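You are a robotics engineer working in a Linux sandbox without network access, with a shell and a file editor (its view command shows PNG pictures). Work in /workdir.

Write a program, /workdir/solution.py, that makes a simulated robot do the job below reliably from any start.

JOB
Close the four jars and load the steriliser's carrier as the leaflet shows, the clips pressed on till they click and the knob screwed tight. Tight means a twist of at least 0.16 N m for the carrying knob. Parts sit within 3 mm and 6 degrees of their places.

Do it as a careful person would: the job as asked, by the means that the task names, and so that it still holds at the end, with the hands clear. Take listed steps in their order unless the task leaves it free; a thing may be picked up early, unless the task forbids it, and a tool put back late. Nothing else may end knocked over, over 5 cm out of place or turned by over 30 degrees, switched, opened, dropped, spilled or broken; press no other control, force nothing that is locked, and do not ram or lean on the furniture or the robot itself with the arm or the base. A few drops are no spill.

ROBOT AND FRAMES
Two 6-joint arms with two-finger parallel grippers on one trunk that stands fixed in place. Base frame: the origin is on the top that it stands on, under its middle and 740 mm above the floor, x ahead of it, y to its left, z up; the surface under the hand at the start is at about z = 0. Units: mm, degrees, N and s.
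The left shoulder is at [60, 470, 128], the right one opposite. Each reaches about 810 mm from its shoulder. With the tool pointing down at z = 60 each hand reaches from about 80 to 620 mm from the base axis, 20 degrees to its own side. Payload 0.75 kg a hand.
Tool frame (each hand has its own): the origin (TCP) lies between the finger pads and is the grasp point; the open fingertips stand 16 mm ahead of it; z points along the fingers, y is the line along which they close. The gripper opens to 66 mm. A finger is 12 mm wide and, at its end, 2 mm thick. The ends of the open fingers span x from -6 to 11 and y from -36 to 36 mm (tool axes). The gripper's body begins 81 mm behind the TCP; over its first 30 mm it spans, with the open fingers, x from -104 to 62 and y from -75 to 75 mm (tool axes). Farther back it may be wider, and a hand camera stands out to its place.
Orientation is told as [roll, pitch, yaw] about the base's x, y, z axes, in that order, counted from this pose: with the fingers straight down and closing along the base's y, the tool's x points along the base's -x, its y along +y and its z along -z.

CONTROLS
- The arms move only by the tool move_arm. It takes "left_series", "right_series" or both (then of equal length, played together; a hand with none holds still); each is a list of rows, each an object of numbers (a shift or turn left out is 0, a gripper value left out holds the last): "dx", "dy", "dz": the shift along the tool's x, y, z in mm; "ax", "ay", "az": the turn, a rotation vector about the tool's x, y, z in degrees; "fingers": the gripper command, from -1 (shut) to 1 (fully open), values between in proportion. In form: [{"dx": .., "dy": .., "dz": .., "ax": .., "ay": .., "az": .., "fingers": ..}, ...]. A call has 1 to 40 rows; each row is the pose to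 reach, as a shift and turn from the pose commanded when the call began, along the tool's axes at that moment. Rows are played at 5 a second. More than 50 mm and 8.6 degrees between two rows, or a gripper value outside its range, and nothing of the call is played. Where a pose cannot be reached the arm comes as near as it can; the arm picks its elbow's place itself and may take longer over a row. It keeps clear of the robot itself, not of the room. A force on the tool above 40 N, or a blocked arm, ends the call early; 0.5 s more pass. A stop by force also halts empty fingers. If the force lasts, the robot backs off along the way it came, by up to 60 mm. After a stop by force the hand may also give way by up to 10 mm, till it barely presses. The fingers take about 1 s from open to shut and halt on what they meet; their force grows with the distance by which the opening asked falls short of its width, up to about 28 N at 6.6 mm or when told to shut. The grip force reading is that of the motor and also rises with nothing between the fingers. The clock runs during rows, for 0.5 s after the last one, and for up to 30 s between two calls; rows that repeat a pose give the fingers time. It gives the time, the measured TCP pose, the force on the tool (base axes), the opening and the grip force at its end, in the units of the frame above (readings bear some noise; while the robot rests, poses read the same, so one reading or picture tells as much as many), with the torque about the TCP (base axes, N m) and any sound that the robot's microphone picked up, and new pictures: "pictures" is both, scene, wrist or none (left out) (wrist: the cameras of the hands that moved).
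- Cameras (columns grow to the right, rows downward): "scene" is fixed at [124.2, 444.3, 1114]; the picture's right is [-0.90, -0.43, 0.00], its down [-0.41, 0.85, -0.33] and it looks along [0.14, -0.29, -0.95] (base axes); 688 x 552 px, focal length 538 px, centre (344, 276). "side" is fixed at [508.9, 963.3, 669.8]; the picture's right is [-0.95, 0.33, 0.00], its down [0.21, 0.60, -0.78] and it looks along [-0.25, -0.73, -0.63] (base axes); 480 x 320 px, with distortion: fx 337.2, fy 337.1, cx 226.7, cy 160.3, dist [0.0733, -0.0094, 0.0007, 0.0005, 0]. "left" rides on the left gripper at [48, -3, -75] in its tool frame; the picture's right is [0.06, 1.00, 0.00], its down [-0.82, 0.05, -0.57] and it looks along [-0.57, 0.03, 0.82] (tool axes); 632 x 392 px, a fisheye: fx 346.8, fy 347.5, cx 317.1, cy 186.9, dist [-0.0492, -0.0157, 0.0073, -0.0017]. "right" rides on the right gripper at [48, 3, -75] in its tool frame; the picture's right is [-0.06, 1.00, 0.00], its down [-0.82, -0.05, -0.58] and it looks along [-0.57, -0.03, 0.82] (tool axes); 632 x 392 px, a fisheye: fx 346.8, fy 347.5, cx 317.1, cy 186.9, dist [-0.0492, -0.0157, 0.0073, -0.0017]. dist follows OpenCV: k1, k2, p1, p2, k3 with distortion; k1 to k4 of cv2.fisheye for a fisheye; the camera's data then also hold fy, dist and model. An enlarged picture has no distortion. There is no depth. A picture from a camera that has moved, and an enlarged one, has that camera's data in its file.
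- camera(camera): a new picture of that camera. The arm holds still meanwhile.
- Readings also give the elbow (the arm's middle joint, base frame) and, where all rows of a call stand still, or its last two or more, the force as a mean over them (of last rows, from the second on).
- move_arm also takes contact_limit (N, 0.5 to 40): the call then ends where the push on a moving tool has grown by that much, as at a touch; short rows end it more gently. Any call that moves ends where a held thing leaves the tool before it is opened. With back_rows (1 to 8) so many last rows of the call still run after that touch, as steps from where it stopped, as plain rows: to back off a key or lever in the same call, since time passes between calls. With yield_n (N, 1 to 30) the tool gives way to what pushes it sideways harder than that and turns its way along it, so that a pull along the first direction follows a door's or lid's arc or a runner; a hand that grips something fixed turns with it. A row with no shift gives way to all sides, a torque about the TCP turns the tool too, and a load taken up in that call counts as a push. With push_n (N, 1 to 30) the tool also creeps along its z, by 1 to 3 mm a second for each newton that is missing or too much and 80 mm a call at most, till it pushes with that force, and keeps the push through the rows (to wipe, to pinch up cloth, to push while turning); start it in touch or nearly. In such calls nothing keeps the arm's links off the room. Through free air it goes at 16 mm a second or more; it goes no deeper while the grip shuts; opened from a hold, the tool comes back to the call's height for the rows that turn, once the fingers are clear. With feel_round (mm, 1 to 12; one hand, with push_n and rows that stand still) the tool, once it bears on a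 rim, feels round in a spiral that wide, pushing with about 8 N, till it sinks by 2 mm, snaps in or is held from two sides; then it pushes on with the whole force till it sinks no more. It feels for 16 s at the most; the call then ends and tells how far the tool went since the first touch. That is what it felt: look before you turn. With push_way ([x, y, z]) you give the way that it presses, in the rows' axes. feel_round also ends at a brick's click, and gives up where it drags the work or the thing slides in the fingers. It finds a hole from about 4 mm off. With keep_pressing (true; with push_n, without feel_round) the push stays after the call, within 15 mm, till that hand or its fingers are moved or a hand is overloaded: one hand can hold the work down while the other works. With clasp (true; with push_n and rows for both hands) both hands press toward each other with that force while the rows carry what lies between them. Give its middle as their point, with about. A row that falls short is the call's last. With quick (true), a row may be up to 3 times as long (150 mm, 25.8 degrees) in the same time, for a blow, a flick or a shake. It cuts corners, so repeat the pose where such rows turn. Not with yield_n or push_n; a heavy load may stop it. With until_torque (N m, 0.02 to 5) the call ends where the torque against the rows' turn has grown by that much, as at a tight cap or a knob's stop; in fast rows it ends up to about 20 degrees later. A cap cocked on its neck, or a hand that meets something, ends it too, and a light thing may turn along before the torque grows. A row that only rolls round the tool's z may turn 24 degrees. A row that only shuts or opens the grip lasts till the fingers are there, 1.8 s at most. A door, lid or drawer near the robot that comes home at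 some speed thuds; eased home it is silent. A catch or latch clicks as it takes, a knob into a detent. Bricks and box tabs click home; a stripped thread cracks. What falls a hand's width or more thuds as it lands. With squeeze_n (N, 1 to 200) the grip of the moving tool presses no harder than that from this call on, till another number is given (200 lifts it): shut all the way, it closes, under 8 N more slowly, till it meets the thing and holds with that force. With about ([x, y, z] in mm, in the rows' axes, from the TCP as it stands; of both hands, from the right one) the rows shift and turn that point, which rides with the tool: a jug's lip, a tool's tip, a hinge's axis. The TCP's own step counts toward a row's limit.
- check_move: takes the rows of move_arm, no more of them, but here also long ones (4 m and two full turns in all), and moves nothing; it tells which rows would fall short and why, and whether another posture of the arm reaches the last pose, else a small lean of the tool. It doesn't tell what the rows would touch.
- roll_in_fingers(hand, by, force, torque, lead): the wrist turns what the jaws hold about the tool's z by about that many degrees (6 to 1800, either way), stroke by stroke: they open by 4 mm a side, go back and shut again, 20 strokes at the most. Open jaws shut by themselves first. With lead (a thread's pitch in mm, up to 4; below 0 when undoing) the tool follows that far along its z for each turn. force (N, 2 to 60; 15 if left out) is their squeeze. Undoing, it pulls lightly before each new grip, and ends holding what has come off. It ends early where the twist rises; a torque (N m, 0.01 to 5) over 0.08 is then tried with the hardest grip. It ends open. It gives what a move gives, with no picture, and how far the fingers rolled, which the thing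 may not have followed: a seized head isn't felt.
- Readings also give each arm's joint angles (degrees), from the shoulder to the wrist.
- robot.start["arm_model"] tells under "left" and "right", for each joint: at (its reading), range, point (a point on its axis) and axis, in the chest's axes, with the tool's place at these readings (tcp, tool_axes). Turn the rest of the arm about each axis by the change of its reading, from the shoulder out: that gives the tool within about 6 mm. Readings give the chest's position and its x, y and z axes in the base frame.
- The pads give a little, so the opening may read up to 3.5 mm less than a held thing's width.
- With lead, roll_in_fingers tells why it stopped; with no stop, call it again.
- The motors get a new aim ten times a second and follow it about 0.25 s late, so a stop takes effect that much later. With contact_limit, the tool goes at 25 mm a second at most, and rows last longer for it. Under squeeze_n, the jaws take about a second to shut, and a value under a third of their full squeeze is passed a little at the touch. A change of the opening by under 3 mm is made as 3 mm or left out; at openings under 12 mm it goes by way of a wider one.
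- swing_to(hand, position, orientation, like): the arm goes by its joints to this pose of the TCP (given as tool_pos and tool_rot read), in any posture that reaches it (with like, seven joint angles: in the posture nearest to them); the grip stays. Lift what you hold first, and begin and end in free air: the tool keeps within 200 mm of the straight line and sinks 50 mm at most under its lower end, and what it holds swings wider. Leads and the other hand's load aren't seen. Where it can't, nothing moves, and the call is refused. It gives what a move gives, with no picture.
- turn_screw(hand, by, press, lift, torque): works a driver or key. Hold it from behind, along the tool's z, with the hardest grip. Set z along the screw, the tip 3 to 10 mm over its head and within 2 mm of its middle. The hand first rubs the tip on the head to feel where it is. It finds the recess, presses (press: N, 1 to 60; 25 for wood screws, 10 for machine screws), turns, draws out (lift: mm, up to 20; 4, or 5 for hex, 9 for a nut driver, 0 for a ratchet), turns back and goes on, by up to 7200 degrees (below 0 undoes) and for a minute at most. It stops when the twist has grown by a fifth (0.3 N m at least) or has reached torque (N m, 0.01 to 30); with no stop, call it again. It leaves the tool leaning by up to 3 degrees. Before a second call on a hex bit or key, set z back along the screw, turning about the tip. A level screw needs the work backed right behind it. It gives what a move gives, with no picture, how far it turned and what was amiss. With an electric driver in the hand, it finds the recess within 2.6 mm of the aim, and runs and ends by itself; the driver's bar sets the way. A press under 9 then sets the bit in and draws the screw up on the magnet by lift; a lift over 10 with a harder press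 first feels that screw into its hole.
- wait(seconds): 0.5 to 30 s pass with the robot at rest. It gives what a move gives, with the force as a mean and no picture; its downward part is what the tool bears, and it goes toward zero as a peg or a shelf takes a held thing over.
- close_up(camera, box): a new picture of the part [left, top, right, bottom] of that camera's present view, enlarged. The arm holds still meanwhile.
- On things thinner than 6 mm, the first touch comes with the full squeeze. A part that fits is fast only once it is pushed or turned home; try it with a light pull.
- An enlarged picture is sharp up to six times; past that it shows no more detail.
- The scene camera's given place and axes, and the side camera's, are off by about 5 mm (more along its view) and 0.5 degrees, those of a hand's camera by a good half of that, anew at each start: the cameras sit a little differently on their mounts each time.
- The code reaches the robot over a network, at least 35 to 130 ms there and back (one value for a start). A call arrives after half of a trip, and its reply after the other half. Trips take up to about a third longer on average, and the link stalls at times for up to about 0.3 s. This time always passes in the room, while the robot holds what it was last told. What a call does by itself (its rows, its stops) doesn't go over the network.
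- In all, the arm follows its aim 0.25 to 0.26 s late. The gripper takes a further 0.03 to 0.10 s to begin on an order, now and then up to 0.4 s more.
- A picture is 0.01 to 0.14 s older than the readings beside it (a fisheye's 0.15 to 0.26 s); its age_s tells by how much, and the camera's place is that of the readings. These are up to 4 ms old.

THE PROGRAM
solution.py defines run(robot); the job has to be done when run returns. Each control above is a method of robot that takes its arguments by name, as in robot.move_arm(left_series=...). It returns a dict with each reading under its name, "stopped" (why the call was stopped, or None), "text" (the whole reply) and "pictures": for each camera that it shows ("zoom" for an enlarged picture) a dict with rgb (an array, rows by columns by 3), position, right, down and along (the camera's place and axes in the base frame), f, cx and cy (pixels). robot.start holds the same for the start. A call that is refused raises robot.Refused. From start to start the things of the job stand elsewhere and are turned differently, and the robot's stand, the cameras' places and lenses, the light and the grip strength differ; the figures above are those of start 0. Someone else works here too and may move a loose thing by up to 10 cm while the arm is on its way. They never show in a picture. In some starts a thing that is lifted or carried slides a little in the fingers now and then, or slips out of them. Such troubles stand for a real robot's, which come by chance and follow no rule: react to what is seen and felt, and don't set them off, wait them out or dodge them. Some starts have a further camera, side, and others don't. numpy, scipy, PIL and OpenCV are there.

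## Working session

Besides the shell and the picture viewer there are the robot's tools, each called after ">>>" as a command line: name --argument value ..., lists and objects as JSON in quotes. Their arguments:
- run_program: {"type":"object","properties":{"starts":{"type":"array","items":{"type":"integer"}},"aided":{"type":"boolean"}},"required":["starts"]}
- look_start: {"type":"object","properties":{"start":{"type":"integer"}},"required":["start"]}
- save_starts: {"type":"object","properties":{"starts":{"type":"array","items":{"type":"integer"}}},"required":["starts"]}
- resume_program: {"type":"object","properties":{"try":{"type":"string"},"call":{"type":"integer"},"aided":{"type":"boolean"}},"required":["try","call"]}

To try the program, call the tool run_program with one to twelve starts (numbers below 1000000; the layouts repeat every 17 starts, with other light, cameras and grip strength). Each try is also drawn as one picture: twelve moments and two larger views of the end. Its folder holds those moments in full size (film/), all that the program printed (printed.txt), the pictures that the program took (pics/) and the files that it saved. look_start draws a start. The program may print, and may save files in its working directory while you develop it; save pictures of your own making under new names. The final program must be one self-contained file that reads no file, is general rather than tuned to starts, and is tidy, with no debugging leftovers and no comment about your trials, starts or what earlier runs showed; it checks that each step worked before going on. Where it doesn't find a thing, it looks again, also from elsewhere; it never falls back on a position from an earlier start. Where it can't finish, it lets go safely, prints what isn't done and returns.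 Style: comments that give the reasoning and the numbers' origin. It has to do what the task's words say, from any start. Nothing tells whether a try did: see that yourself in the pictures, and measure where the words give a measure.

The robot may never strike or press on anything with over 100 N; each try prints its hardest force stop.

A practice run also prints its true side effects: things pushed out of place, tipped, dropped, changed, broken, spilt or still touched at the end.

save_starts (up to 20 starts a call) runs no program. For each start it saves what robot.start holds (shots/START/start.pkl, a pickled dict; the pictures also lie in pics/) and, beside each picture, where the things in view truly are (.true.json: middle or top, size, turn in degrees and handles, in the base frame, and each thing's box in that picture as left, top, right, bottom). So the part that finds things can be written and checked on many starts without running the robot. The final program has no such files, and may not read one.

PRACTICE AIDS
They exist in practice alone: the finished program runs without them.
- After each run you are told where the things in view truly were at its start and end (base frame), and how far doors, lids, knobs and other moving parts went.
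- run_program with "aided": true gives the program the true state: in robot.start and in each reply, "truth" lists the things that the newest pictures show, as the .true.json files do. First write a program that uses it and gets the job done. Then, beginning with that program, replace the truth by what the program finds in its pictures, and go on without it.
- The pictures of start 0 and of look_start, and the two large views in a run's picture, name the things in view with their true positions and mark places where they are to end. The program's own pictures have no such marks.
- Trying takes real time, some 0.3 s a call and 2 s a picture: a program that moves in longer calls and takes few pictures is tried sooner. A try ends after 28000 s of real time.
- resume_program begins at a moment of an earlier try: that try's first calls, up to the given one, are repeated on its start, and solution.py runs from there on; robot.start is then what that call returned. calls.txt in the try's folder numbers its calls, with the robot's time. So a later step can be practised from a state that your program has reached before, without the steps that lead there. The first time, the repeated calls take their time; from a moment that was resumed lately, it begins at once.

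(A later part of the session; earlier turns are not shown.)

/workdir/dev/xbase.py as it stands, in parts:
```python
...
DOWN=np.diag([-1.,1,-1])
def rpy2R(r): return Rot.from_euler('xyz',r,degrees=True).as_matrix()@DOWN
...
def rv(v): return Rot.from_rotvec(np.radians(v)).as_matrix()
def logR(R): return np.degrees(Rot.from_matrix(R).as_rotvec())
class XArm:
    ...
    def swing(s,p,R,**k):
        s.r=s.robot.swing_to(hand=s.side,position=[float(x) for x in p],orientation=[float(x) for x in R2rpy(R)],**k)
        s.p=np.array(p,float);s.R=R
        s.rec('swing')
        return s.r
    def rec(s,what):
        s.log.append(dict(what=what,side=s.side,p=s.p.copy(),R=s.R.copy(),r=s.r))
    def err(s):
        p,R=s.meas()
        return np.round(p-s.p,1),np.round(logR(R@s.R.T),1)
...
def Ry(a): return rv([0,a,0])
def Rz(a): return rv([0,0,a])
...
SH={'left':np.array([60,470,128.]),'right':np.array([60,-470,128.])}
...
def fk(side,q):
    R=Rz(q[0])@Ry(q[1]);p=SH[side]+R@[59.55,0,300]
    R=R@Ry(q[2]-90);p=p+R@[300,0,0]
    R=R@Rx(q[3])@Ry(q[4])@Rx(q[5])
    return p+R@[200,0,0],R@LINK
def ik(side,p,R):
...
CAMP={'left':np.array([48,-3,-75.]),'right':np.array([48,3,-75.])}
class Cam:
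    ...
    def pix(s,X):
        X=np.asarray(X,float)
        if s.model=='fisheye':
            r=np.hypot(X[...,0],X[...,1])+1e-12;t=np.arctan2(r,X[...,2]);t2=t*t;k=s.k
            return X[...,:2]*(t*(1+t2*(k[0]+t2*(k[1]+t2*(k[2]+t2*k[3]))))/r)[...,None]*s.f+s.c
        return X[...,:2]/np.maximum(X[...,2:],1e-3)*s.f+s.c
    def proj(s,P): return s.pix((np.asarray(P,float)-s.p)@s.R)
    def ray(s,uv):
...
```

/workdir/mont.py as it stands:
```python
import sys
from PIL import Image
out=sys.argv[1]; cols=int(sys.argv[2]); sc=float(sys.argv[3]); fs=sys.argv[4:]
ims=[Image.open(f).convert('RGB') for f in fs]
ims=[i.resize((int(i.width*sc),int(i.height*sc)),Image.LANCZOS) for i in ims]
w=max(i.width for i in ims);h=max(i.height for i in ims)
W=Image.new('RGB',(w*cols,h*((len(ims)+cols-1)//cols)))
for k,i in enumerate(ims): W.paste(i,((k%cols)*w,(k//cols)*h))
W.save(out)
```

View /tmp/a.png

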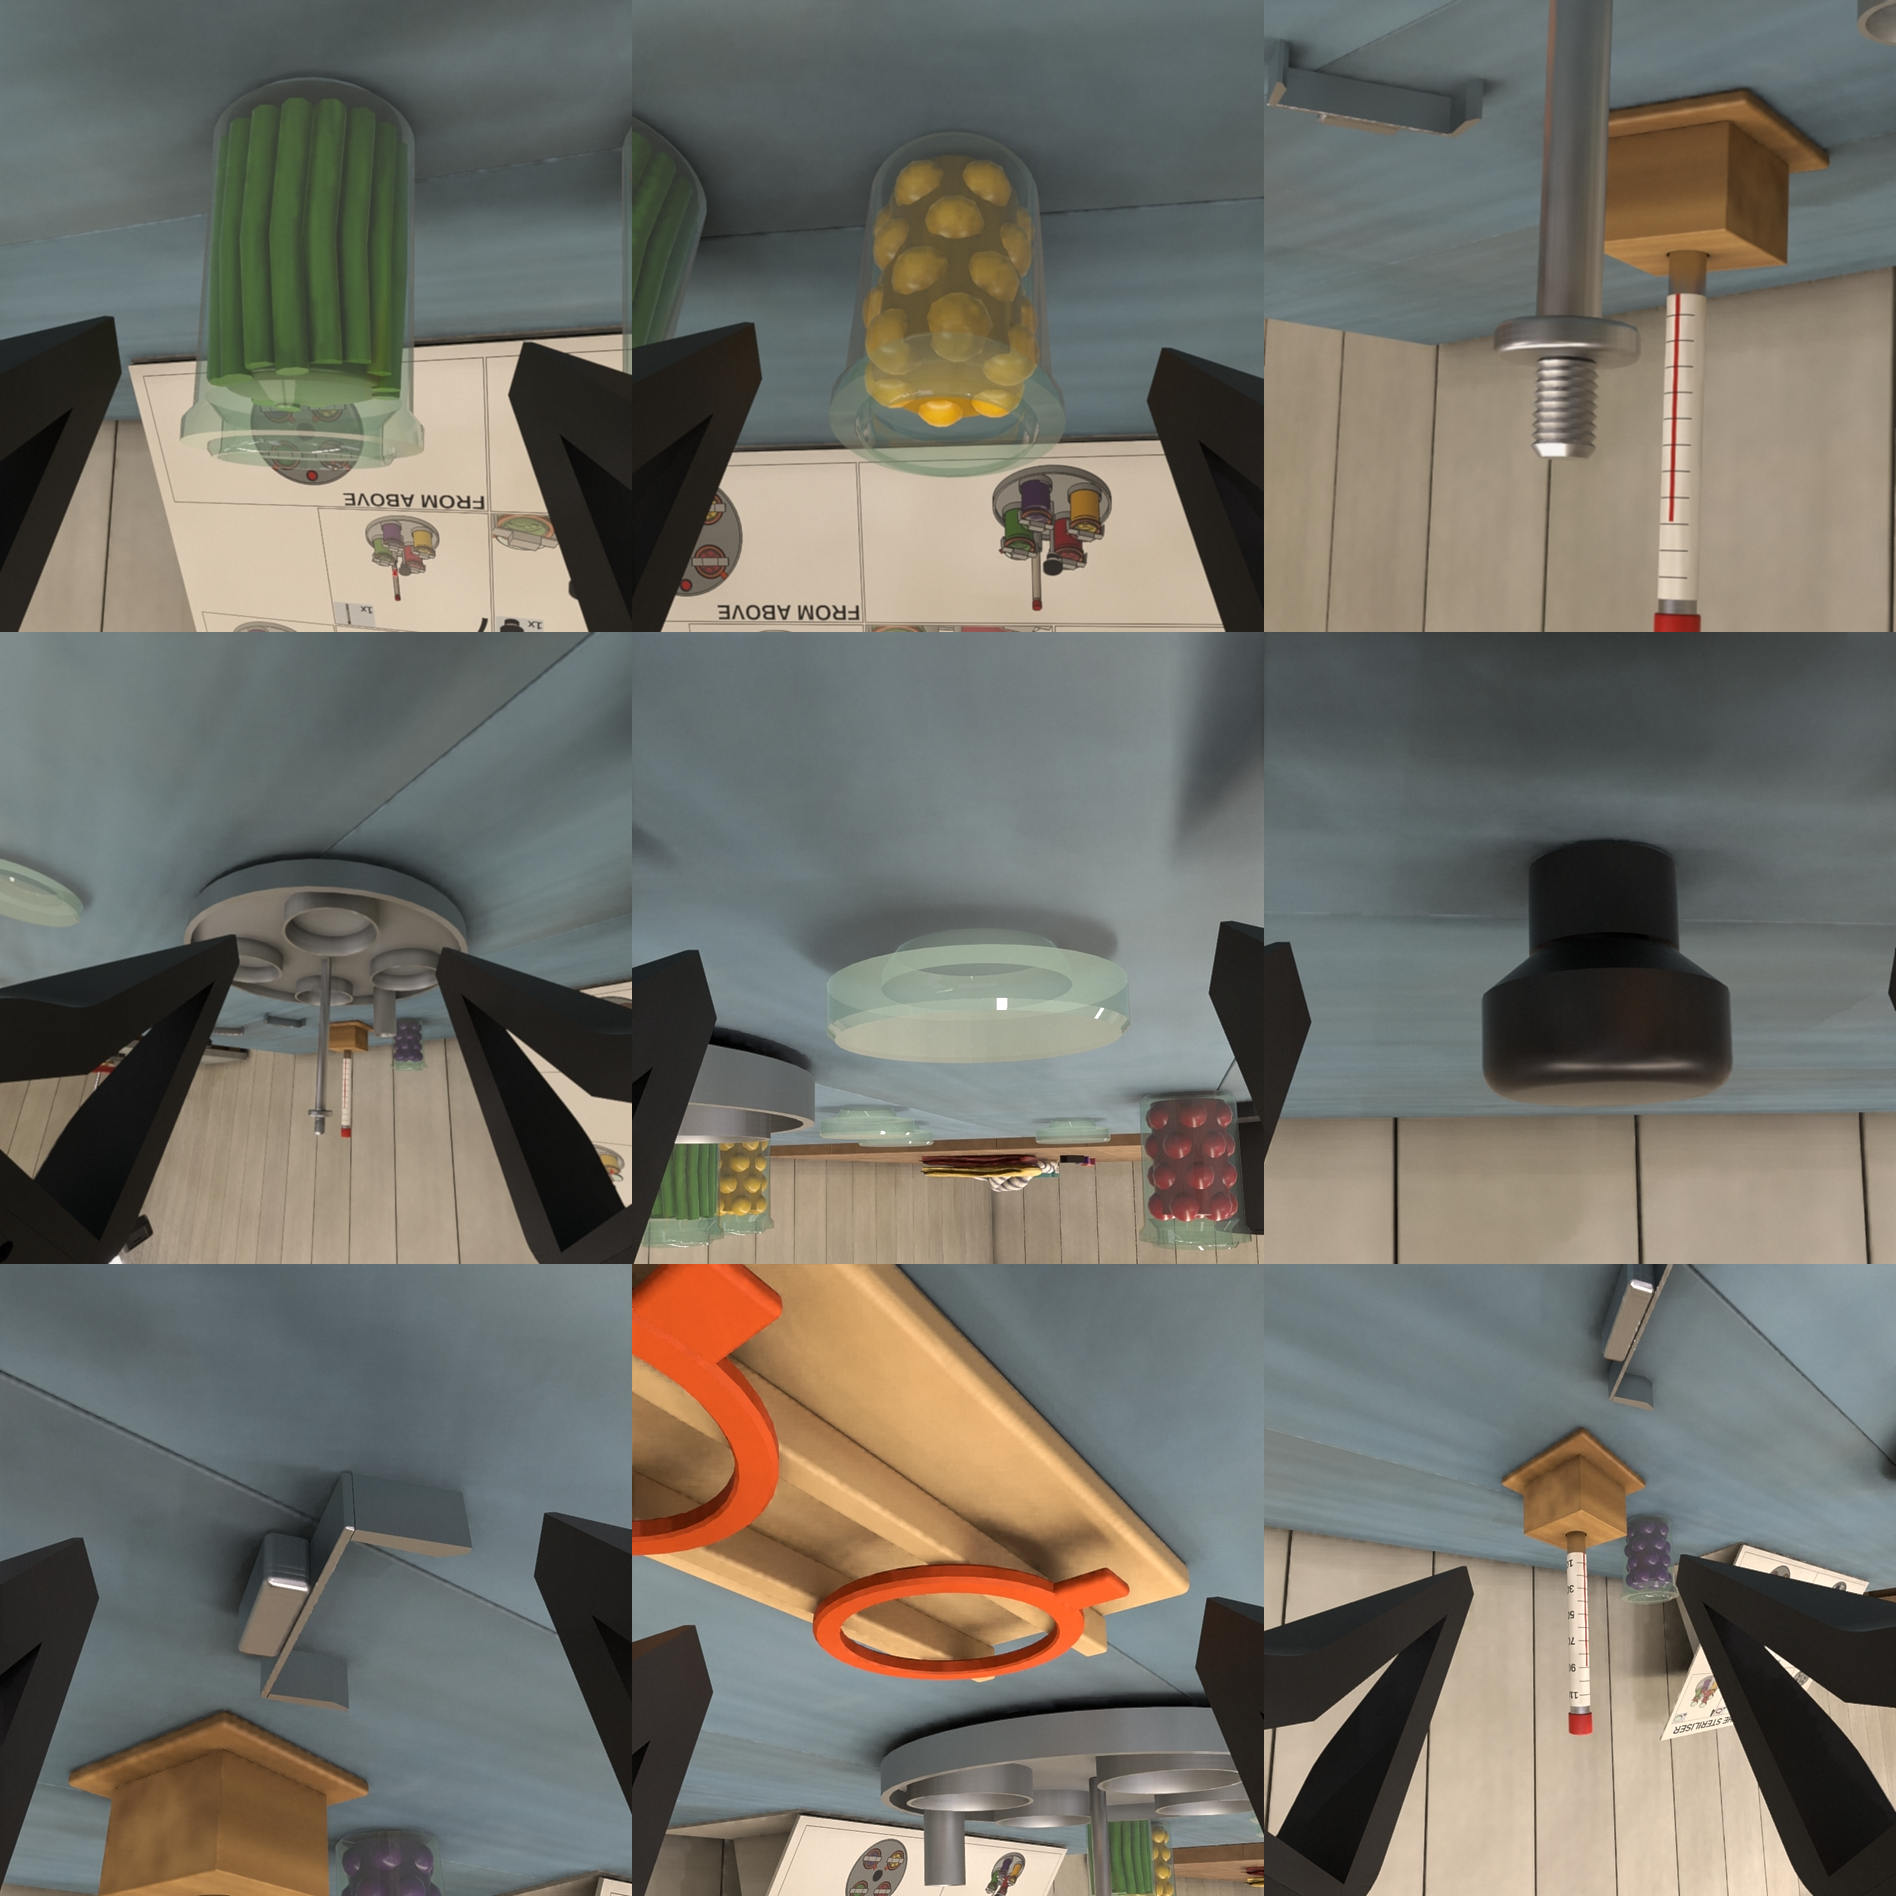

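View /tmp/b.png

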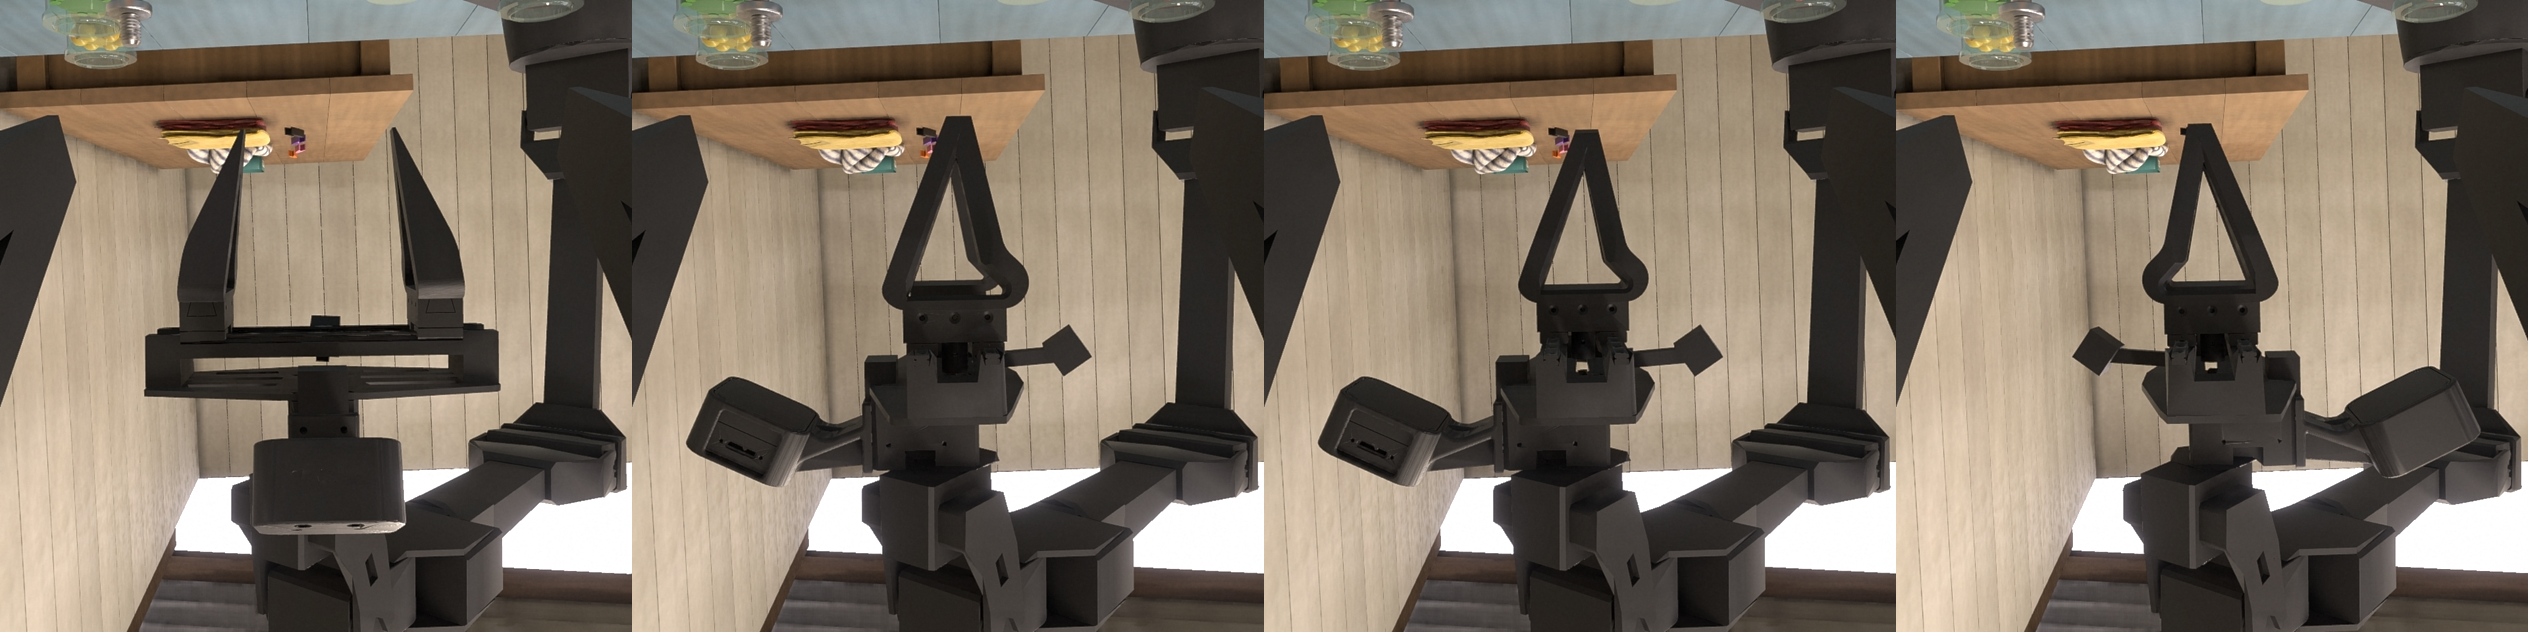

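```bash
cd /workdir
cat >> dev/xbase.py <<'E'
def move_q(A,q1,hold=1,**k):
    q0=ik(A.side,A.p,A.R)
    n=2
    while True:
        ps=[fk(A.side,q0+(q1-q0)*i/n) for i in range(n+1)]
        if all(np.linalg.norm(a[0]-b[0])<40 and np.linalg.norm(logR(a[1].T@b[1]))<7.5 for a,b in zip(ps,ps[1:])): break
        n+=1
    ps=ps[1:]
    while ps:
        part,ps=ps[:20],ps[20:]
        if not ps: part=part+[part[-1]]*hold
        rows=[dict(zip(('dx','dy','dz','ax','ay','az'),map(float,np.r_[A.R.T@(p-A.p),logR(A.R.T@R)]))) for p,R in part]
        A.r=A.robot.move_arm(**{A.side+'_series':rows},**({} if ps else k))
        A.p,A.R=part[-1]
    A.rec('q')
E
cat > dev/e3.py <<'E'
def run(robot):
    log=[];out=open('out.txt','w');Z={}
    def P(*a): print(*a,file=out,flush=True)
    T=robot.start['truth'];C=np.array(T[0]['centre']);C[2]=20
    L=XArm(robot,'left',log);R=XArm(robot,'right',log)
    park={'left':np.array([10,-25,100,0,95,0.]),'right':np.array([-10,-25,100,0,95,0.])}
    for A in (L,R):
        A.swing(A.p+[0,0,60],A.R);move_q(A,park[A.side])
    r=robot.camera(camera='scene');Z['scene']=r['pictures']['scene']
    u=Cam(Z['scene']).proj(C+[0,0,20]);Z['carrier']=robot.close_up(camera='scene',box=[int(u[0]-75),int(u[1]-62),int(u[0]+75),int(u[1]+62)])['pictures']['zoom']
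    rng=np.random.default_rng(1)
    for A in (L,R):
        c0=Cam(robot.start['pictures'][A.side]);Rc=rpy2R(robot.start[A.side+'_tool_rot']).T@c0.R
        n=0
        while n<22:
            p=np.array([rng.uniform(130,480),rng.uniform(-330,330),rng.uniform(190,300)])
            if abs(p[1]-C[1])>150 and (p[1]-C[1])*SH[A.side][1]<0: continue
            Rr=Rz(rng.uniform(-180,180))@Ry(-rng.uniform(0,35))@Rz(rng.uniform(-180,180))@DOWN
            q=ik(A.side,p,Rr)
            if q is None or not(25<q[4]<120 and abs(q[3])<60 and abs(q[5])<160 and 25<q[2]<165): continue
            X=(Rr@Rc).T@(C-p-Rr@CAMP[A.side]);u=c0.pix(X)
            if not(250<u[0]<380 and 70<u[1]<190 and np.linalg.norm(X)<400): continue
            q0=ik(A.side,A.p,A.R)
            ok=True
            for t in np.linspace(0,1,15):
                pp,RR=fk(A.side,q0+(q-q0)*t)
                if pp[2]<185 or (pp[0]>400 and pp[2]<230) or np.hypot(pp[0],pp[1])<200 or pp[0]>490: ok=False
            if not ok: continue
            move_q(A,q,hold=2,pictures='wrist');n+=1
            P(np.round(q),A.err(),A.r['stopped'])
        move_q(A,park[A.side])
    pickle.dump((log,Z,robot.start),open('data.pkl','wb'))
E
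cat dev/xbase.py dev/e3.py > solution.py
```

```text
(no output)
```

>>> run_program --starts '[7,3]' --aided true

```text
start 7: the program ran to its end; ended at 181 s after 61 calls; force stops 0; side effects: none; picture: runs/006_start7/film.png
truly, at the start (base frame, mm): jar carrier middle [410.0, 13.0, 74.0], turned -92.0 degrees; cherry jar middle [451.0, 220.0, 41.0], turned -63.0 degrees; rubber seal middle [272.0, -196.0, 18.0], turned 180.0 degrees; glass lid middle [345.0, 290.0, 9.0], turned -140.0 degrees; bean jar middle [441.0, 322.0, 41.0], turned -76.0 degrees; rubber seal middle [272.0, -280.0, 18.0], turned 180.0 degrees; glass lid middle [187.0, 123.0, 9.0], turned -138.0 degrees; mirabelle jar middle [465.0, 499.0, 41.0], turned -134.0 degrees; rubber seal middle [271.0, -364.0, 18.0], turned 180.0 degrees; glass lid middle [207.0, 214.0, 9.0], turned 3.0 degrees; damson jar middle [594.0, 17.0, 41.0], turned 108.0 degrees; rubber seal middle [271.0, -448.0, 18.0], turned 180.0 degrees; glass lid middle [340.0, 182.0, 9.0], turned 79.0 degrees; preserving thermometer middle [618.0, -137.0, 98.0], turned -91.0 degrees; spring clip middle [698.0, -325.0, 7.0], turned -66.0 degrees; spring clip middle [179.0, 20.0, 7.0], turned -126.0 degrees
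truly, at the end (base frame, mm): jar carrier middle [410.0, 13.0, 74.0], turned -92.0 degrees; cherry jar middle [451.0, 220.0, 41.0], turned -63.0 degrees; rubber seal middle [272.0, -196.0, 18.0], turned 180.0 degrees; glass lid middle [345.0, 290.0, 9.0], turned -140.0 degrees; bean jar middle [441.0, 322.0, 41.0], turned -76.0 degrees; rubber seal middle [272.0, -280.0, 18.0], turned 180.0 degrees; glass lid middle [187.0, 123.0, 9.0], turned -138.0 degrees; mirabelle jar middle [465.0, 499.0, 41.0], turned -134.0 degrees; rubber seal middle [271.0, -364.0, 18.0], turned 180.0 degrees; glass lid middle [207.0, 214.0, 9.0], turned 3.0 degrees; damson jar middle [594.0, 17.0, 41.0], turned 108.0 degrees; rubber seal middle [271.0, -448.0, 18.0], turned 180.0 degrees; glass lid middle [340.0, 182.0, 9.0], turned 79.0 degrees; preserving thermometer middle [618.0, -137.0, 98.0], turned -91.0 degrees; spring clip middle [698.0, -325.0, 7.0], turned -66.0 degrees; spring clip middle [179.0, 20.0, 7.0], turned -126.0 degrees

start 3: the program crashed; ended at 4 s after 3 calls; force stops 0; side effects: none; picture: runs/006_start3/film.png
truly, at the start (base frame, mm): jar carrier middle [347.0, 91.0, 74.0], turned -88.0 degrees; cherry jar middle [232.0, 567.0, 41.0], turned 160.0 degrees; rubber seal middle [232.0, -103.0, 18.0], turned 170.0 degrees; glass lid middle [458.0, 374.0, 9.0], turned -13.0 degrees; bean jar middle [138.0, 280.0, 41.0], turned 84.0 degrees; rubber seal middle [218.0, -186.0, 18.0], turned 170.0 degrees; glass lid middle [432.0, 288.0, 9.0], turned -95.0 degrees; mirabelle jar middle [365.0, 589.0, 41.0], turned 24.0 degrees; rubber seal middle [203.0, -269.0, 18.0], turned 170.0 degrees; glass lid middle [309.0, 258.0, 9.0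], turned 96.0 degrees; damson jar middle [410.0, 491.0, 41.0], turned 161.0 degrees; rubber seal middle [189.0, -352.0, 18.0], turned 170.0 degrees; glass lid middle [239.0, 391.0, 9.0], turned -2.0 degrees; preserving thermometer middle [491.0, -96.0, 98.0], turned -92.0 degrees; spring clip middle [192.0, 0.0, 7.0], turned -108.0 degrees; spring clip middle [618.0, 0.0, 7.0], turned -87.0 degrees
truly, at the end (base frame, mm): jar carrier middle [347.0, 91.0, 74.0], turned -88.0 degrees; cherry jar middle [232.0, 567.0, 41.0], turned 160.0 degrees; rubber seal middle [232.0, -103.0, 18.0], turned 170.0 degrees; glass lid middle [458.0, 374.0, 9.0], turned -13.0 degrees; bean jar middle [138.0, 280.0, 41.0], turned 84.0 degrees; rubber seal middle [218.0, -186.0, 18.0], turned 170.0 degrees; glass lid middle [432.0, 288.0, 9.0], turned -95.0 degrees; mirabelle jar middle [365.0, 589.0, 41.0], turned 24.0 degrees; rubber seal middle [203.0, -269.0, 18.0], turned 170.0 degrees; glass lid middle [309.0, 258.0, 9.0], turned 96.0 degrees; damson jar middle [410.0, 491.0, 41.0], turned 161.0 degrees; rubber seal middle [189.0, -352.0, 18.0], turned 170.0 degrees; glass lid middle [239.0, 391.0, 9.0], turned -2.0 degrees; preserving thermometer middle [491.0, -96.0, 98.0], turned -92.0 degrees; spring clip middle [192.0, 0.0, 7.0], turned -108.0 degrees; spring clip middle [618.0, 0.0, 7.0], turned -87.0 degrees
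Traceback (most recent call last):
  File "solution.py", line 115, in run
    A.swing(A.p+[0,0,60],A.R);move_q(A,park[A.side])
    ~~~~~~~^^^^^^^^^^^^^^^^^^
  File "solution.py", line 28, in swing
    s.r=s.robot.swing_to(hand=s.side,position=[float(x) for x in p],orientation=[float(x) for x in R2rpy(R)],**k)
        ~~~~~~~~~~~~~~~~^^^^^^^^^^^^^^^^^^^^^^^^^^^^^^^^^^^^^^^^^^^^^^^^^^^^^^^^^^^^^^^^^^^^^^^^^^^^^^^^^^^^^^^^^
Refused: it found no way there; nothing moved
```

```bash
cd /workdir; ls -d runs/*/; cd runs/006_start7; tail -25 out.txt | sed 's/array//g; s/, /,/g'; python3 ../../mont.py /tmp/a.png 4 0.75 $(ls pics/*left.png | sed -n '2,7p') $(ls pics/*right.png | sed -n '2,6p') pics/*zoom.png
```

```text
runs/002_start4/
runs/003_start22/
runs/003_start5/
runs/004_start4/
runs/005_start4/
runs/006_start3/
runs/006_start7/
[-65. -12. 105.  23.  64.  22.] (([  1.2,  0.2,-12.9]),([1.4,1.1,0. ])) None
[-69.  38.  33.  12. 100. -80.] (([ 1. , 2.1,-8.3]),([ 0.9, 0.3,-0.1])) None
[-36.  14.  66.  -2.  73. 146.] (([  1.8, -1.5,-17.2]),([1.5,1.7,0.3])) None
[  59.   34.   42.  -13.   85. -132.] (([ -2.7, -1. ,-10. ]),([-1.1, 1.1, 0. ])) None
[ 61.  12.  77. -23.  74. -62.] (([  2.5,  2. ,-14.1]),([-1.5, 1.4,-0.1])) None
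[55. 20. 64. -4. 90. 20.] (([-1.2,-1.9,-7.1]),([-1.1, 0.5, 0.1])) None
[ 42.  38.  29.   9.  99. -88.] (([ 0.3, 0.2,-7.6]),([-0.9, 0.7,-0.5])) None
[ 34.  21.  57.  27. 105. -20.] (([  4.1,  1.8,-14.4]),([-1.1, 1. , 0.1])) None
[ 49.  10.  84.  15.  69. -18.] (([ -0.2, -0.3,-15.2]),([-1.7, 1.4, 0.1])) None
[ 70.  29.  38. -27. 110. -36.] (([-0.9,-0. ,-8.2]),([-1. , 0.6, 0. ])) None
[ 44.  20.  60.  12.  73. 158.] (([  2.1,  2.6,-20. ]),([-1.7, 1.3, 0.3])) None
[ 51.  43.  27.   7. 111.  21.] (([ 0.9,-0.9,-8.1]),([-1. , 0.8,-0.3])) None
[57. 13. 66.  5. 94.  2.] (([  1.5,  1.6,-13.1]),([-1.6, 1.1, 0. ])) None
[ 71.  33.  47. -12.  89. 128.] (([-1. ,-1.7,-9.4]),([-1.1, 0.8, 0.1])) None
[ 74. -12. 115. -27.  54.  14.] (([ 0.3, 0.6,-7.8]),([-1. , 0.7,-0.5])) None
[ 80.  46.  31. -31. 114.  18.] (([-1.6, 1.4,-8.8]),([-1.1, 0.7, 0.4])) None
[ 61.  10.  83. -28.  68. -79.] (([  0.1,  1.4,-14. ]),([-1.4, 1. ,-0. ])) None
[53. 14. 76. -3. 80. -1.] (([-1.8,-1.2,-7.3]),([-1.1, 0.5, 0.2])) None
[ 48.   9.  79.  10.  81. -25.] (([  2. ,  2.3,-13. ]),([-1.2, 0.9,-0.1])) None
[ 56.  22.  49.  13. 104.  46.] (([ 1.2,-0.8,-6.6]),([-1. , 0.4,-0.1])) None
[ 73.  10.  77. -11.  85.  26.] (([ -0.5,  1.2,-12.9]),([-1.6, 0.9,-0.1])) None
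[ 37.  31.  37.  20. 117. -20.] (([ 1.1,-1.6,-7.8]),([-0.9, 0.6,-0.2])) None
[ 67.  21.  55.  -4.  87. 126.] (([  1.6,  2.5,-17.8]),([-1.8, 0.9,-0. ])) None
[ 56.  29.  53.  -1. 100.  -1.] (([-0.2, 0.1,-7.5]),([-1. , 0.5,-0.3])) None
[ 60.  22.  58.  -1.  73. 137.] (([  2. ,  2.2,-20.1]),([-2. , 1.2, 0.1])) None
```

View /tmp/a.png

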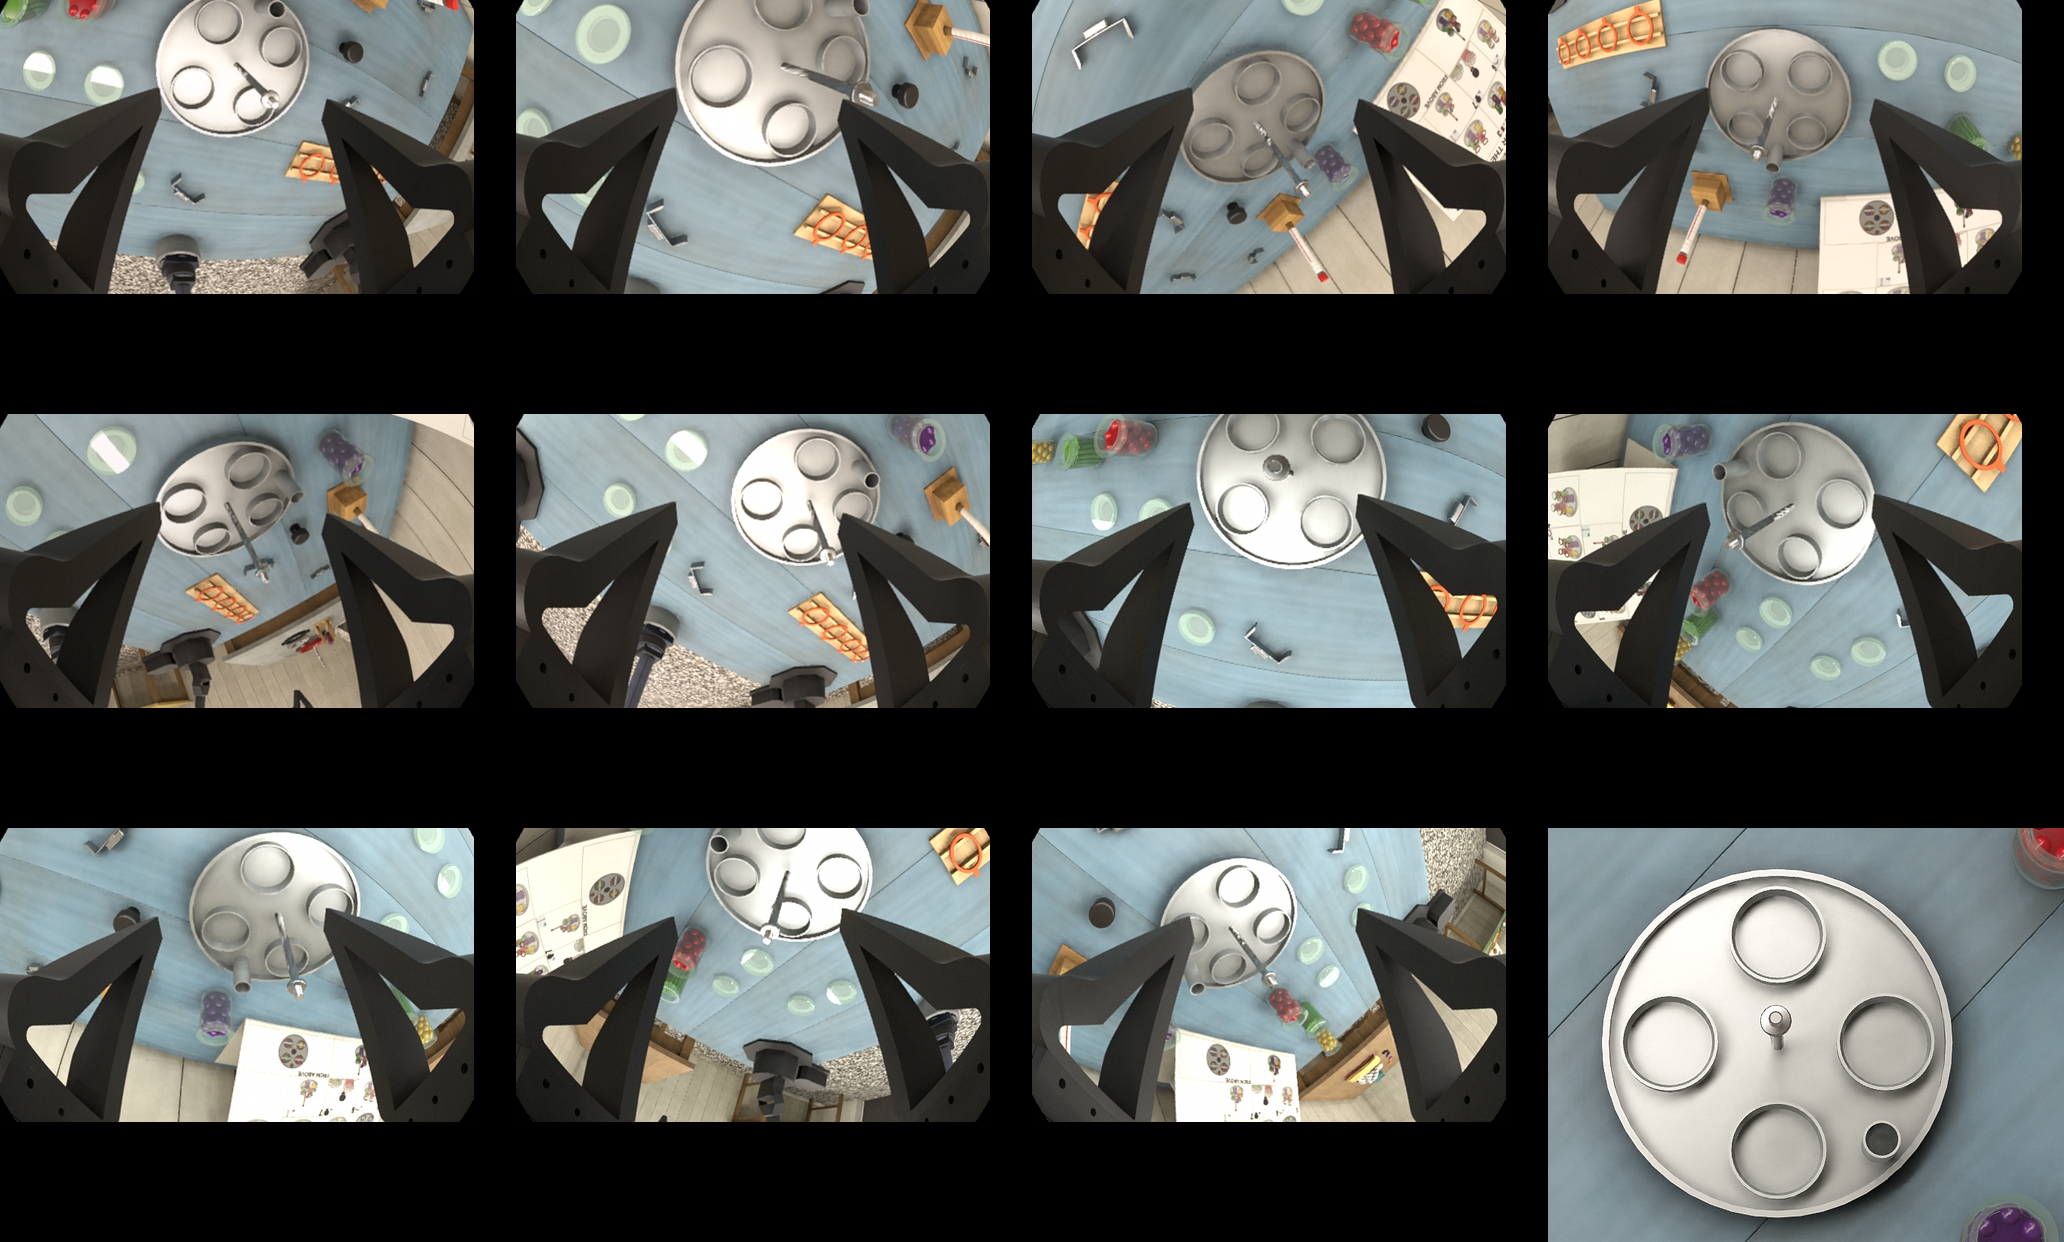

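```bash
cd /workdir; cat > dev/xedge.py <<'E'
import cv2
from scipy.optimize import least_squares
def circ(c,r,n=40,a0=0,a1=360):
    a=np.radians(np.linspace(a0,a1,n,endpoint=False)+(a1-a0)/n/2)
    u=np.c_[np.cos(a),np.sin(a),0*a];return np.asarray(c,float)+r*u,np.c_[-u[:,1],u[:,0],0*a],u
def seg(a,b,n=8):
    a=np.asarray(a,float);b=np.asarray(b,float);t=(np.arange(n)+.5)[:,None]/n
    return a+(b-a)*t,np.tile((b-a)/np.linalg.norm(b-a),(n,1))
def sil(c,r,z0,z1,eye,n=8):
    d=np.asarray(eye[:2])-c[:2];D=np.linalg.norm(d);b=np.arctan2(d[1],d[0]);w=np.arccos(min(1,r/D))
    o=[seg([c[0]+r*np.cos(b+s*w),c[1]+r*np.sin(b+s*w),z0],[c[0]+r*np.cos(b+s*w),c[1]+r*np.sin(b+s*w),z1],n) for s in(1,-1)]
    return np.vstack([o[0][0],o[1][0]]),np.vstack([o[0][1],o[1][1]])
def search(img,uv,nrm,reach,sig):
    s=np.arange(-reach-1,reach+1.01,.5);t=np.c_[-nrm[:,1],nrm[:,0]]
    pr=0
    for k in(-1,0,1):
        m=((uv+k*t)[:,None,:]+s[None,:,None]*nrm[:,None,:]).astype(np.float32)
        pr=pr+cv2.remap(img,m[...,0],m[...,1],cv2.INTER_CUBIC,borderMode=cv2.BORDER_REPLICATE)/3
    g=np.linalg.norm(pr[:,2:]-pr[:,:-2],axis=2);s=s[1:-1]
    pk=(g[:,1:-1]>=g[:,2:])&(g[:,1:-1]>g[:,:-2])
    sc=np.where(pk,np.sqrt(g[:,1:-1]),0)*np.exp(-.5*(s[1:-1]/sig)**2)
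    i=sc.argmax(1)+1;j=np.arange(len(i));a,b,c=g[j,i-1],g[j,i],g[j,i+1]
    off=s[i]+.25*(a-c)/np.minimum(a-2*b+c,-1e-6)
    return off,b*(sc.max(1)>0)
def fmask(cam):
    g=cv2.GaussianBlur(cam.rgb,(0,0),1).astype(int);m=((g.max(2)<75)&(g.max(2)-g.min(2)<18)).astype(np.uint8)
    m=cv2.morphologyEx(m,cv2.MORPH_OPEN,np.ones((9,9)))
    return cv2.dilate(m,np.ones((13,13)))>0
def draw(cam,P,f=None,sc=1,col=(255,0,0),im=None):
    if im is None: im=cv2.resize(cam.rgb,None,fx=sc,fy=sc,interpolation=cv2.INTER_CUBIC)
    for u in cam.proj(P):
        if np.all(np.abs(u)<5000): cv2.circle(im,(int((u[0]+.5)*sc*8-4),int((u[1]+.5)*sc*8-4)),8,col,-1,cv2.LINE_AA,3)
    if f: Image.fromarray(im).save(f)
    return im
E
cat > dev/t2.py <<'E'
exec(open('dev/xbase.py').read());exec(open('dev/xedge.py').read())
G=dict(Ro=107,Ri=103,H=16,rc=66,ro=29,ri=26.5,h=16,tc=88,to=10.5,ti=8.5,th=56,pr=4.5,wr=10,w0=131,w1=135,fl=4)
def model(G,eye,fine=True):
    P=[];T=[]
    def add(p,t,m=None):
        P.append(p);T.append(t);V.append(np.ones(len(p),bool) if m is None else m)
    V=[]
    add(*circ([0,0,G['H']],G['Ro'],90)[:2]);add(*circ([0,0,G['H']],G['Ri'],90)[:2])
    p,t,u=circ([0,0,0],G['Ro'],90);d=eye-p;add(p,t,(d*u).sum(1)/np.linalg.norm(d,axis=1)>.3)
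    for a in(45,135,225,315):
        c=Rz(a)@[G['rc'],0,G['h']]
        add(*circ(c,G['ro'],30)[:2]);add(*circ(c,G['ri'],30)[:2])
        p,t,u=circ([c[0],c[1],G['fl']],G['ri'],30);d=eye-p;add(p,t,((d*u).sum(1)/np.linalg.norm(d,axis=1)<-.3)&(d[:,2]/np.linalg.norm(d,axis=1)>.4))
    c=np.array([0,G['tc'],G['th']]);add(*circ(c,G['to'],20)[:2]);add(*circ(c,G['ti'],20)[:2]);add(*sil(c,G['to'],25,G['th'],eye,6))
    add(*sil(np.zeros(3),G['pr'],30,115,eye,10))
    p,t,u=circ([0,0,G['w1']],G['wr'],20);d=eye-p;add(p,t,(d*u).sum(1)<0)
    p,t,u=circ([0,0,G['w0']],G['wr'],20);d=eye-p;add(p,t,(d*u).sum(1)>0)
    return np.vstack(P),np.vstack(T),np.concatenate(V)
def posed(c0,x):
    import copy
    c=copy.copy(c0);c.R=rv(x[3:])@c0.R;c.p=c0.p+x[:3];return c
def local(d,C,yaw):
    c=Cam(d);c.p=Rz(-yaw)@(c.p-C);c.R=Rz(-yaw)@c.R;c.img=c.rgb.astype(np.float32);c.mask=fmask(c);return c
def assoc(c,G,reach,sig):
    P,T,V=model(G,c.p);uv=c.proj(P);t=c.proj(P+.1*T)-uv;t/=np.linalg.norm(t,axis=1,keepdims=True);n=np.c_[t[:,1],-t[:,0]]
    h,w=c.mask.shape;V&=(uv[:,0]>4)&(uv[:,0]<w-5)&(uv[:,1]>4)&(uv[:,1]<h-5);V[V]=~c.mask[uv[V,1].astype(int),uv[V,0].astype(int)]
    off,g=search(c.img,uv,n,reach,sig);V&=g>4
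    return P,V,uv+off[:,None]*n,n,np.minimum(g,25)**.5/5
def coarse(c,G,rad=60):
    P,T,V=model(G,c.p);uv=c.proj(P[V]);t=c.proj(P[V]+.1*T[V])-uv;t/=np.linalg.norm(t,axis=1,keepdims=True)
    b=cv2.GaussianBlur(c.img,(0,0),1.2);gx=cv2.Sobel(b,cv2.CV_32F,1,0)/8;gy=cv2.Sobel(b,cv2.CV_32F,0,1)/8
    A=(gx*gx-gy*gy).sum(2);B=2*(gx*gy).sum(2);M=np.hypot(A,B)+30;A=cv2.GaussianBlur(A/M*~c.mask,(0,0),2);B=cv2.GaussianBlur(B/M*~c.mask,(0,0),2)
    pad=rad+400;A=np.pad(A,pad);B=np.pad(B,pad);S=0
    for u,tt in zip(uv,t):
        x,y=int(u[0]+pad),int(u[1]+pad)
        if min(x,y)<rad or y+rad+1>A.shape[0] or x+rad+1>A.shape[1]: continue
        S=S+(tt[1]**2-tt[0]**2)*A[y-rad:y+rad+1,x-rad:x+rad+1]-2*tt[0]*tt[1]*B[y-rad:y+rad+1,x-rad:x+rad+1]
    j,i=np.unravel_index(S.argmax(),S.shape);u0=c.proj([0,0,15]);a=c.ray(u0);b=c.ray(u0+[i-rad,j-rad])
    return posed(c,np.r_[0,0,0,np.degrees(np.cross(b,a))])
def fitpose(c,G,sigs=(5,4,3,2,1.5,1,1)):
    for sig in sigs:
        P,V,q,n,w=assoc(c,G,max(3,int(2.5*sig)),sig)
        f=lambda x:np.r_[((posed(c,x).proj(P[V])-q[V])*n[V]).sum(1)*w[V],x*.05]
        r=least_squares(f,np.zeros(6),loss='cauchy',f_scale=sig/2);c=posed(c,r.x)
    c.q=(np.abs(r.fun[:-6])<.5).mean();return c
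if __name__=='__main__':
    log,Z,st=pickle.load(open('runs/006_start7/data.pkl','rb'))
    cams=[local(Z['carrier'],np.array([410,13,0]),-92)]+[local(l['r']['pictures'][l['side']],np.array([410,13,0]),-92) for l in log if l['r'].get('pictures')]
    _,Z=pickle.load(open('runs/005_start4/data.pkl','rb'))
    cams+=[local(Z[k],np.array([372,97,0]),-96) for k in('carrier','carr','carr_w','seal','post')]
    cams=[fitpose(coarse(c,G,100 if c.model is None else 60),G) for c in cams]
    keys=[k for k in G if k!='Ro']
    for it in range(6):
        good=[c for c in cams if c.q>np.percentile([c.q for c in cams],20)];A=[assoc(c,G,4,1.5) for c in good]
        Hs=0;bs=0
        for c,(P,V,q,n,w) in zip(good,A):
            def f(x):
                g=dict(G);g.update({k:G[k]+d for k,d in zip(keys,x[6:])});cc=posed(c,x[:6])
                return ((cc.proj(model(g,c.p)[0][V])-q[V])*n[V]).sum(1)*w[V]
            N=6+len(keys);r0=f(np.zeros(N));J=np.array([(f(np.eye(N)[i]*.01)-r0)/.01 for i in range(N)]).T
            W=1/(1+(r0/.7)**2);H=J.T@(J*W[:,None]);b=J.T@(r0*W);K=H[6:,:6]@np.linalg.inv(H[:6,:6]+1e-3*np.eye(6))
            Hs=Hs+H[6:,6:]-K@H[:6,6:];bs=bs+b[6:]-K@b[:6]
        d=-np.linalg.solve(Hs+np.eye(len(keys)),bs)*1.5
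        G.update({k:G[k]+x for k,x in zip(keys,d)});cams=[fitpose(c,G,(2,1.5,1)) for c in cams]
        print({k:round(float(v),1) for k,v in G.items()},np.mean([c.q for c in cams]))
    print(np.round([c.q for c in cams],2))
    for i,c in enumerate([cams[0],cams[3],cams[26]]+cams[-4:-1]):
        P,T,V=model(G,c.p);draw(c,P[V],f'/tmp/o{i}.png',1.5)
E
time python3 dev/t2.py; python3 mont.py /tmp/a.png 3 0.7 /tmp/o[0-5].png
```

```text
{'Ro': 107.0, 'Ri': 102.7, 'H': 15.8, 'rc': 65.9, 'ro': 28.8, 'ri': 26.9, 'h': 17.1, 'tc': 88.0, 'to': 10.3, 'ti': 8.9, 'th': 56.1, 'pr': 4.0, 'wr': 9.7, 'w0': 130.7, 'w1': 135.1, 'fl': 4.6} 0.6261876365721755
{'Ro': 107.0, 'Ri': 102.8, 'H': 16.0, 'rc': 66.0, 'ro': 28.7, 'ri': 27.4, 'h': 18.0, 'tc': 88.2, 'to': 10.1, 'ti': 9.2, 'th': 56.4, 'pr': 3.9, 'wr': 9.5, 'w0': 130.7, 'w1': 135.2, 'fl': 4.0} 0.6421314227630351
{'Ro': 107.0, 'Ri': 102.8, 'H': 16.1, 'rc': 66.0, 'ro': 28.6, 'ri': 27.8, 'h': 18.2, 'tc': 88.1, 'to': 9.8, 'ti': 9.2, 'th': 56.6, 'pr': 3.9, 'wr': 9.2, 'w0': 130.5, 'w1': 135.3, 'fl': 3.5} 0.6572131867176989
{'Ro': 107.0, 'Ri': 102.8, 'H': 16.2, 'rc': 66.0, 'ro': 28.4, 'ri': 28.0, 'h': 18.3, 'tc': 87.9, 'to': 9.5, 'ti': 9.2, 'th': 56.7, 'pr': 3.9, 'wr': 9.0, 'w0': 130.2, 'w1': 135.2, 'fl': 3.2} 0.6707753008272782
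{'Ro': 107.0, 'Ri': 102.8, 'H': 16.1, 'rc': 65.9, 'ro': 28.3, 'ri': 28.1, 'h': 18.3, 'tc': 87.8, 'to': 9.3, 'ti': 9.2, 'th': 56.6, 'pr': 3.8, 'wr': 8.9, 'w0': 129.9, 'w1': 135.1, 'fl': 3.0} 0.6886153505347731
{'Ro': 107.0, 'Ri': 102.8, 'H': 15.9, 'rc': 65.9, 'ro': 28.2, 'ri': 28.1, 'h': 18.2, 'tc': 87.8, 'to': 9.2, 'ti': 9.2, 'th': 56.4, 'pr': 3.8, 'wr': 8.8, 'w0': 129.5, 'w1': 134.9, 'fl': 2.8} 0.6940536264685976
[0.74 0.68 0.5  0.64 0.75 0.47 0.67 0.78 0.79 0.54 0.74 0.67 0.68 0.75
 0.74 0.71 0.72 0.78 0.78 0.65 0.7  0.72 0.69 0.77 0.74 0.71 0.48 0.7
 0.7  0.79 0.78 0.76 0.75 0.72 0.67 0.7  0.73 0.71 0.69 0.74 0.67 0.69
 0.74 0.74 0.83 0.66 0.55 0.56 0.58 0.64]
real	0m19.834s
user	0m19.420s
sys	0m0.552s
```

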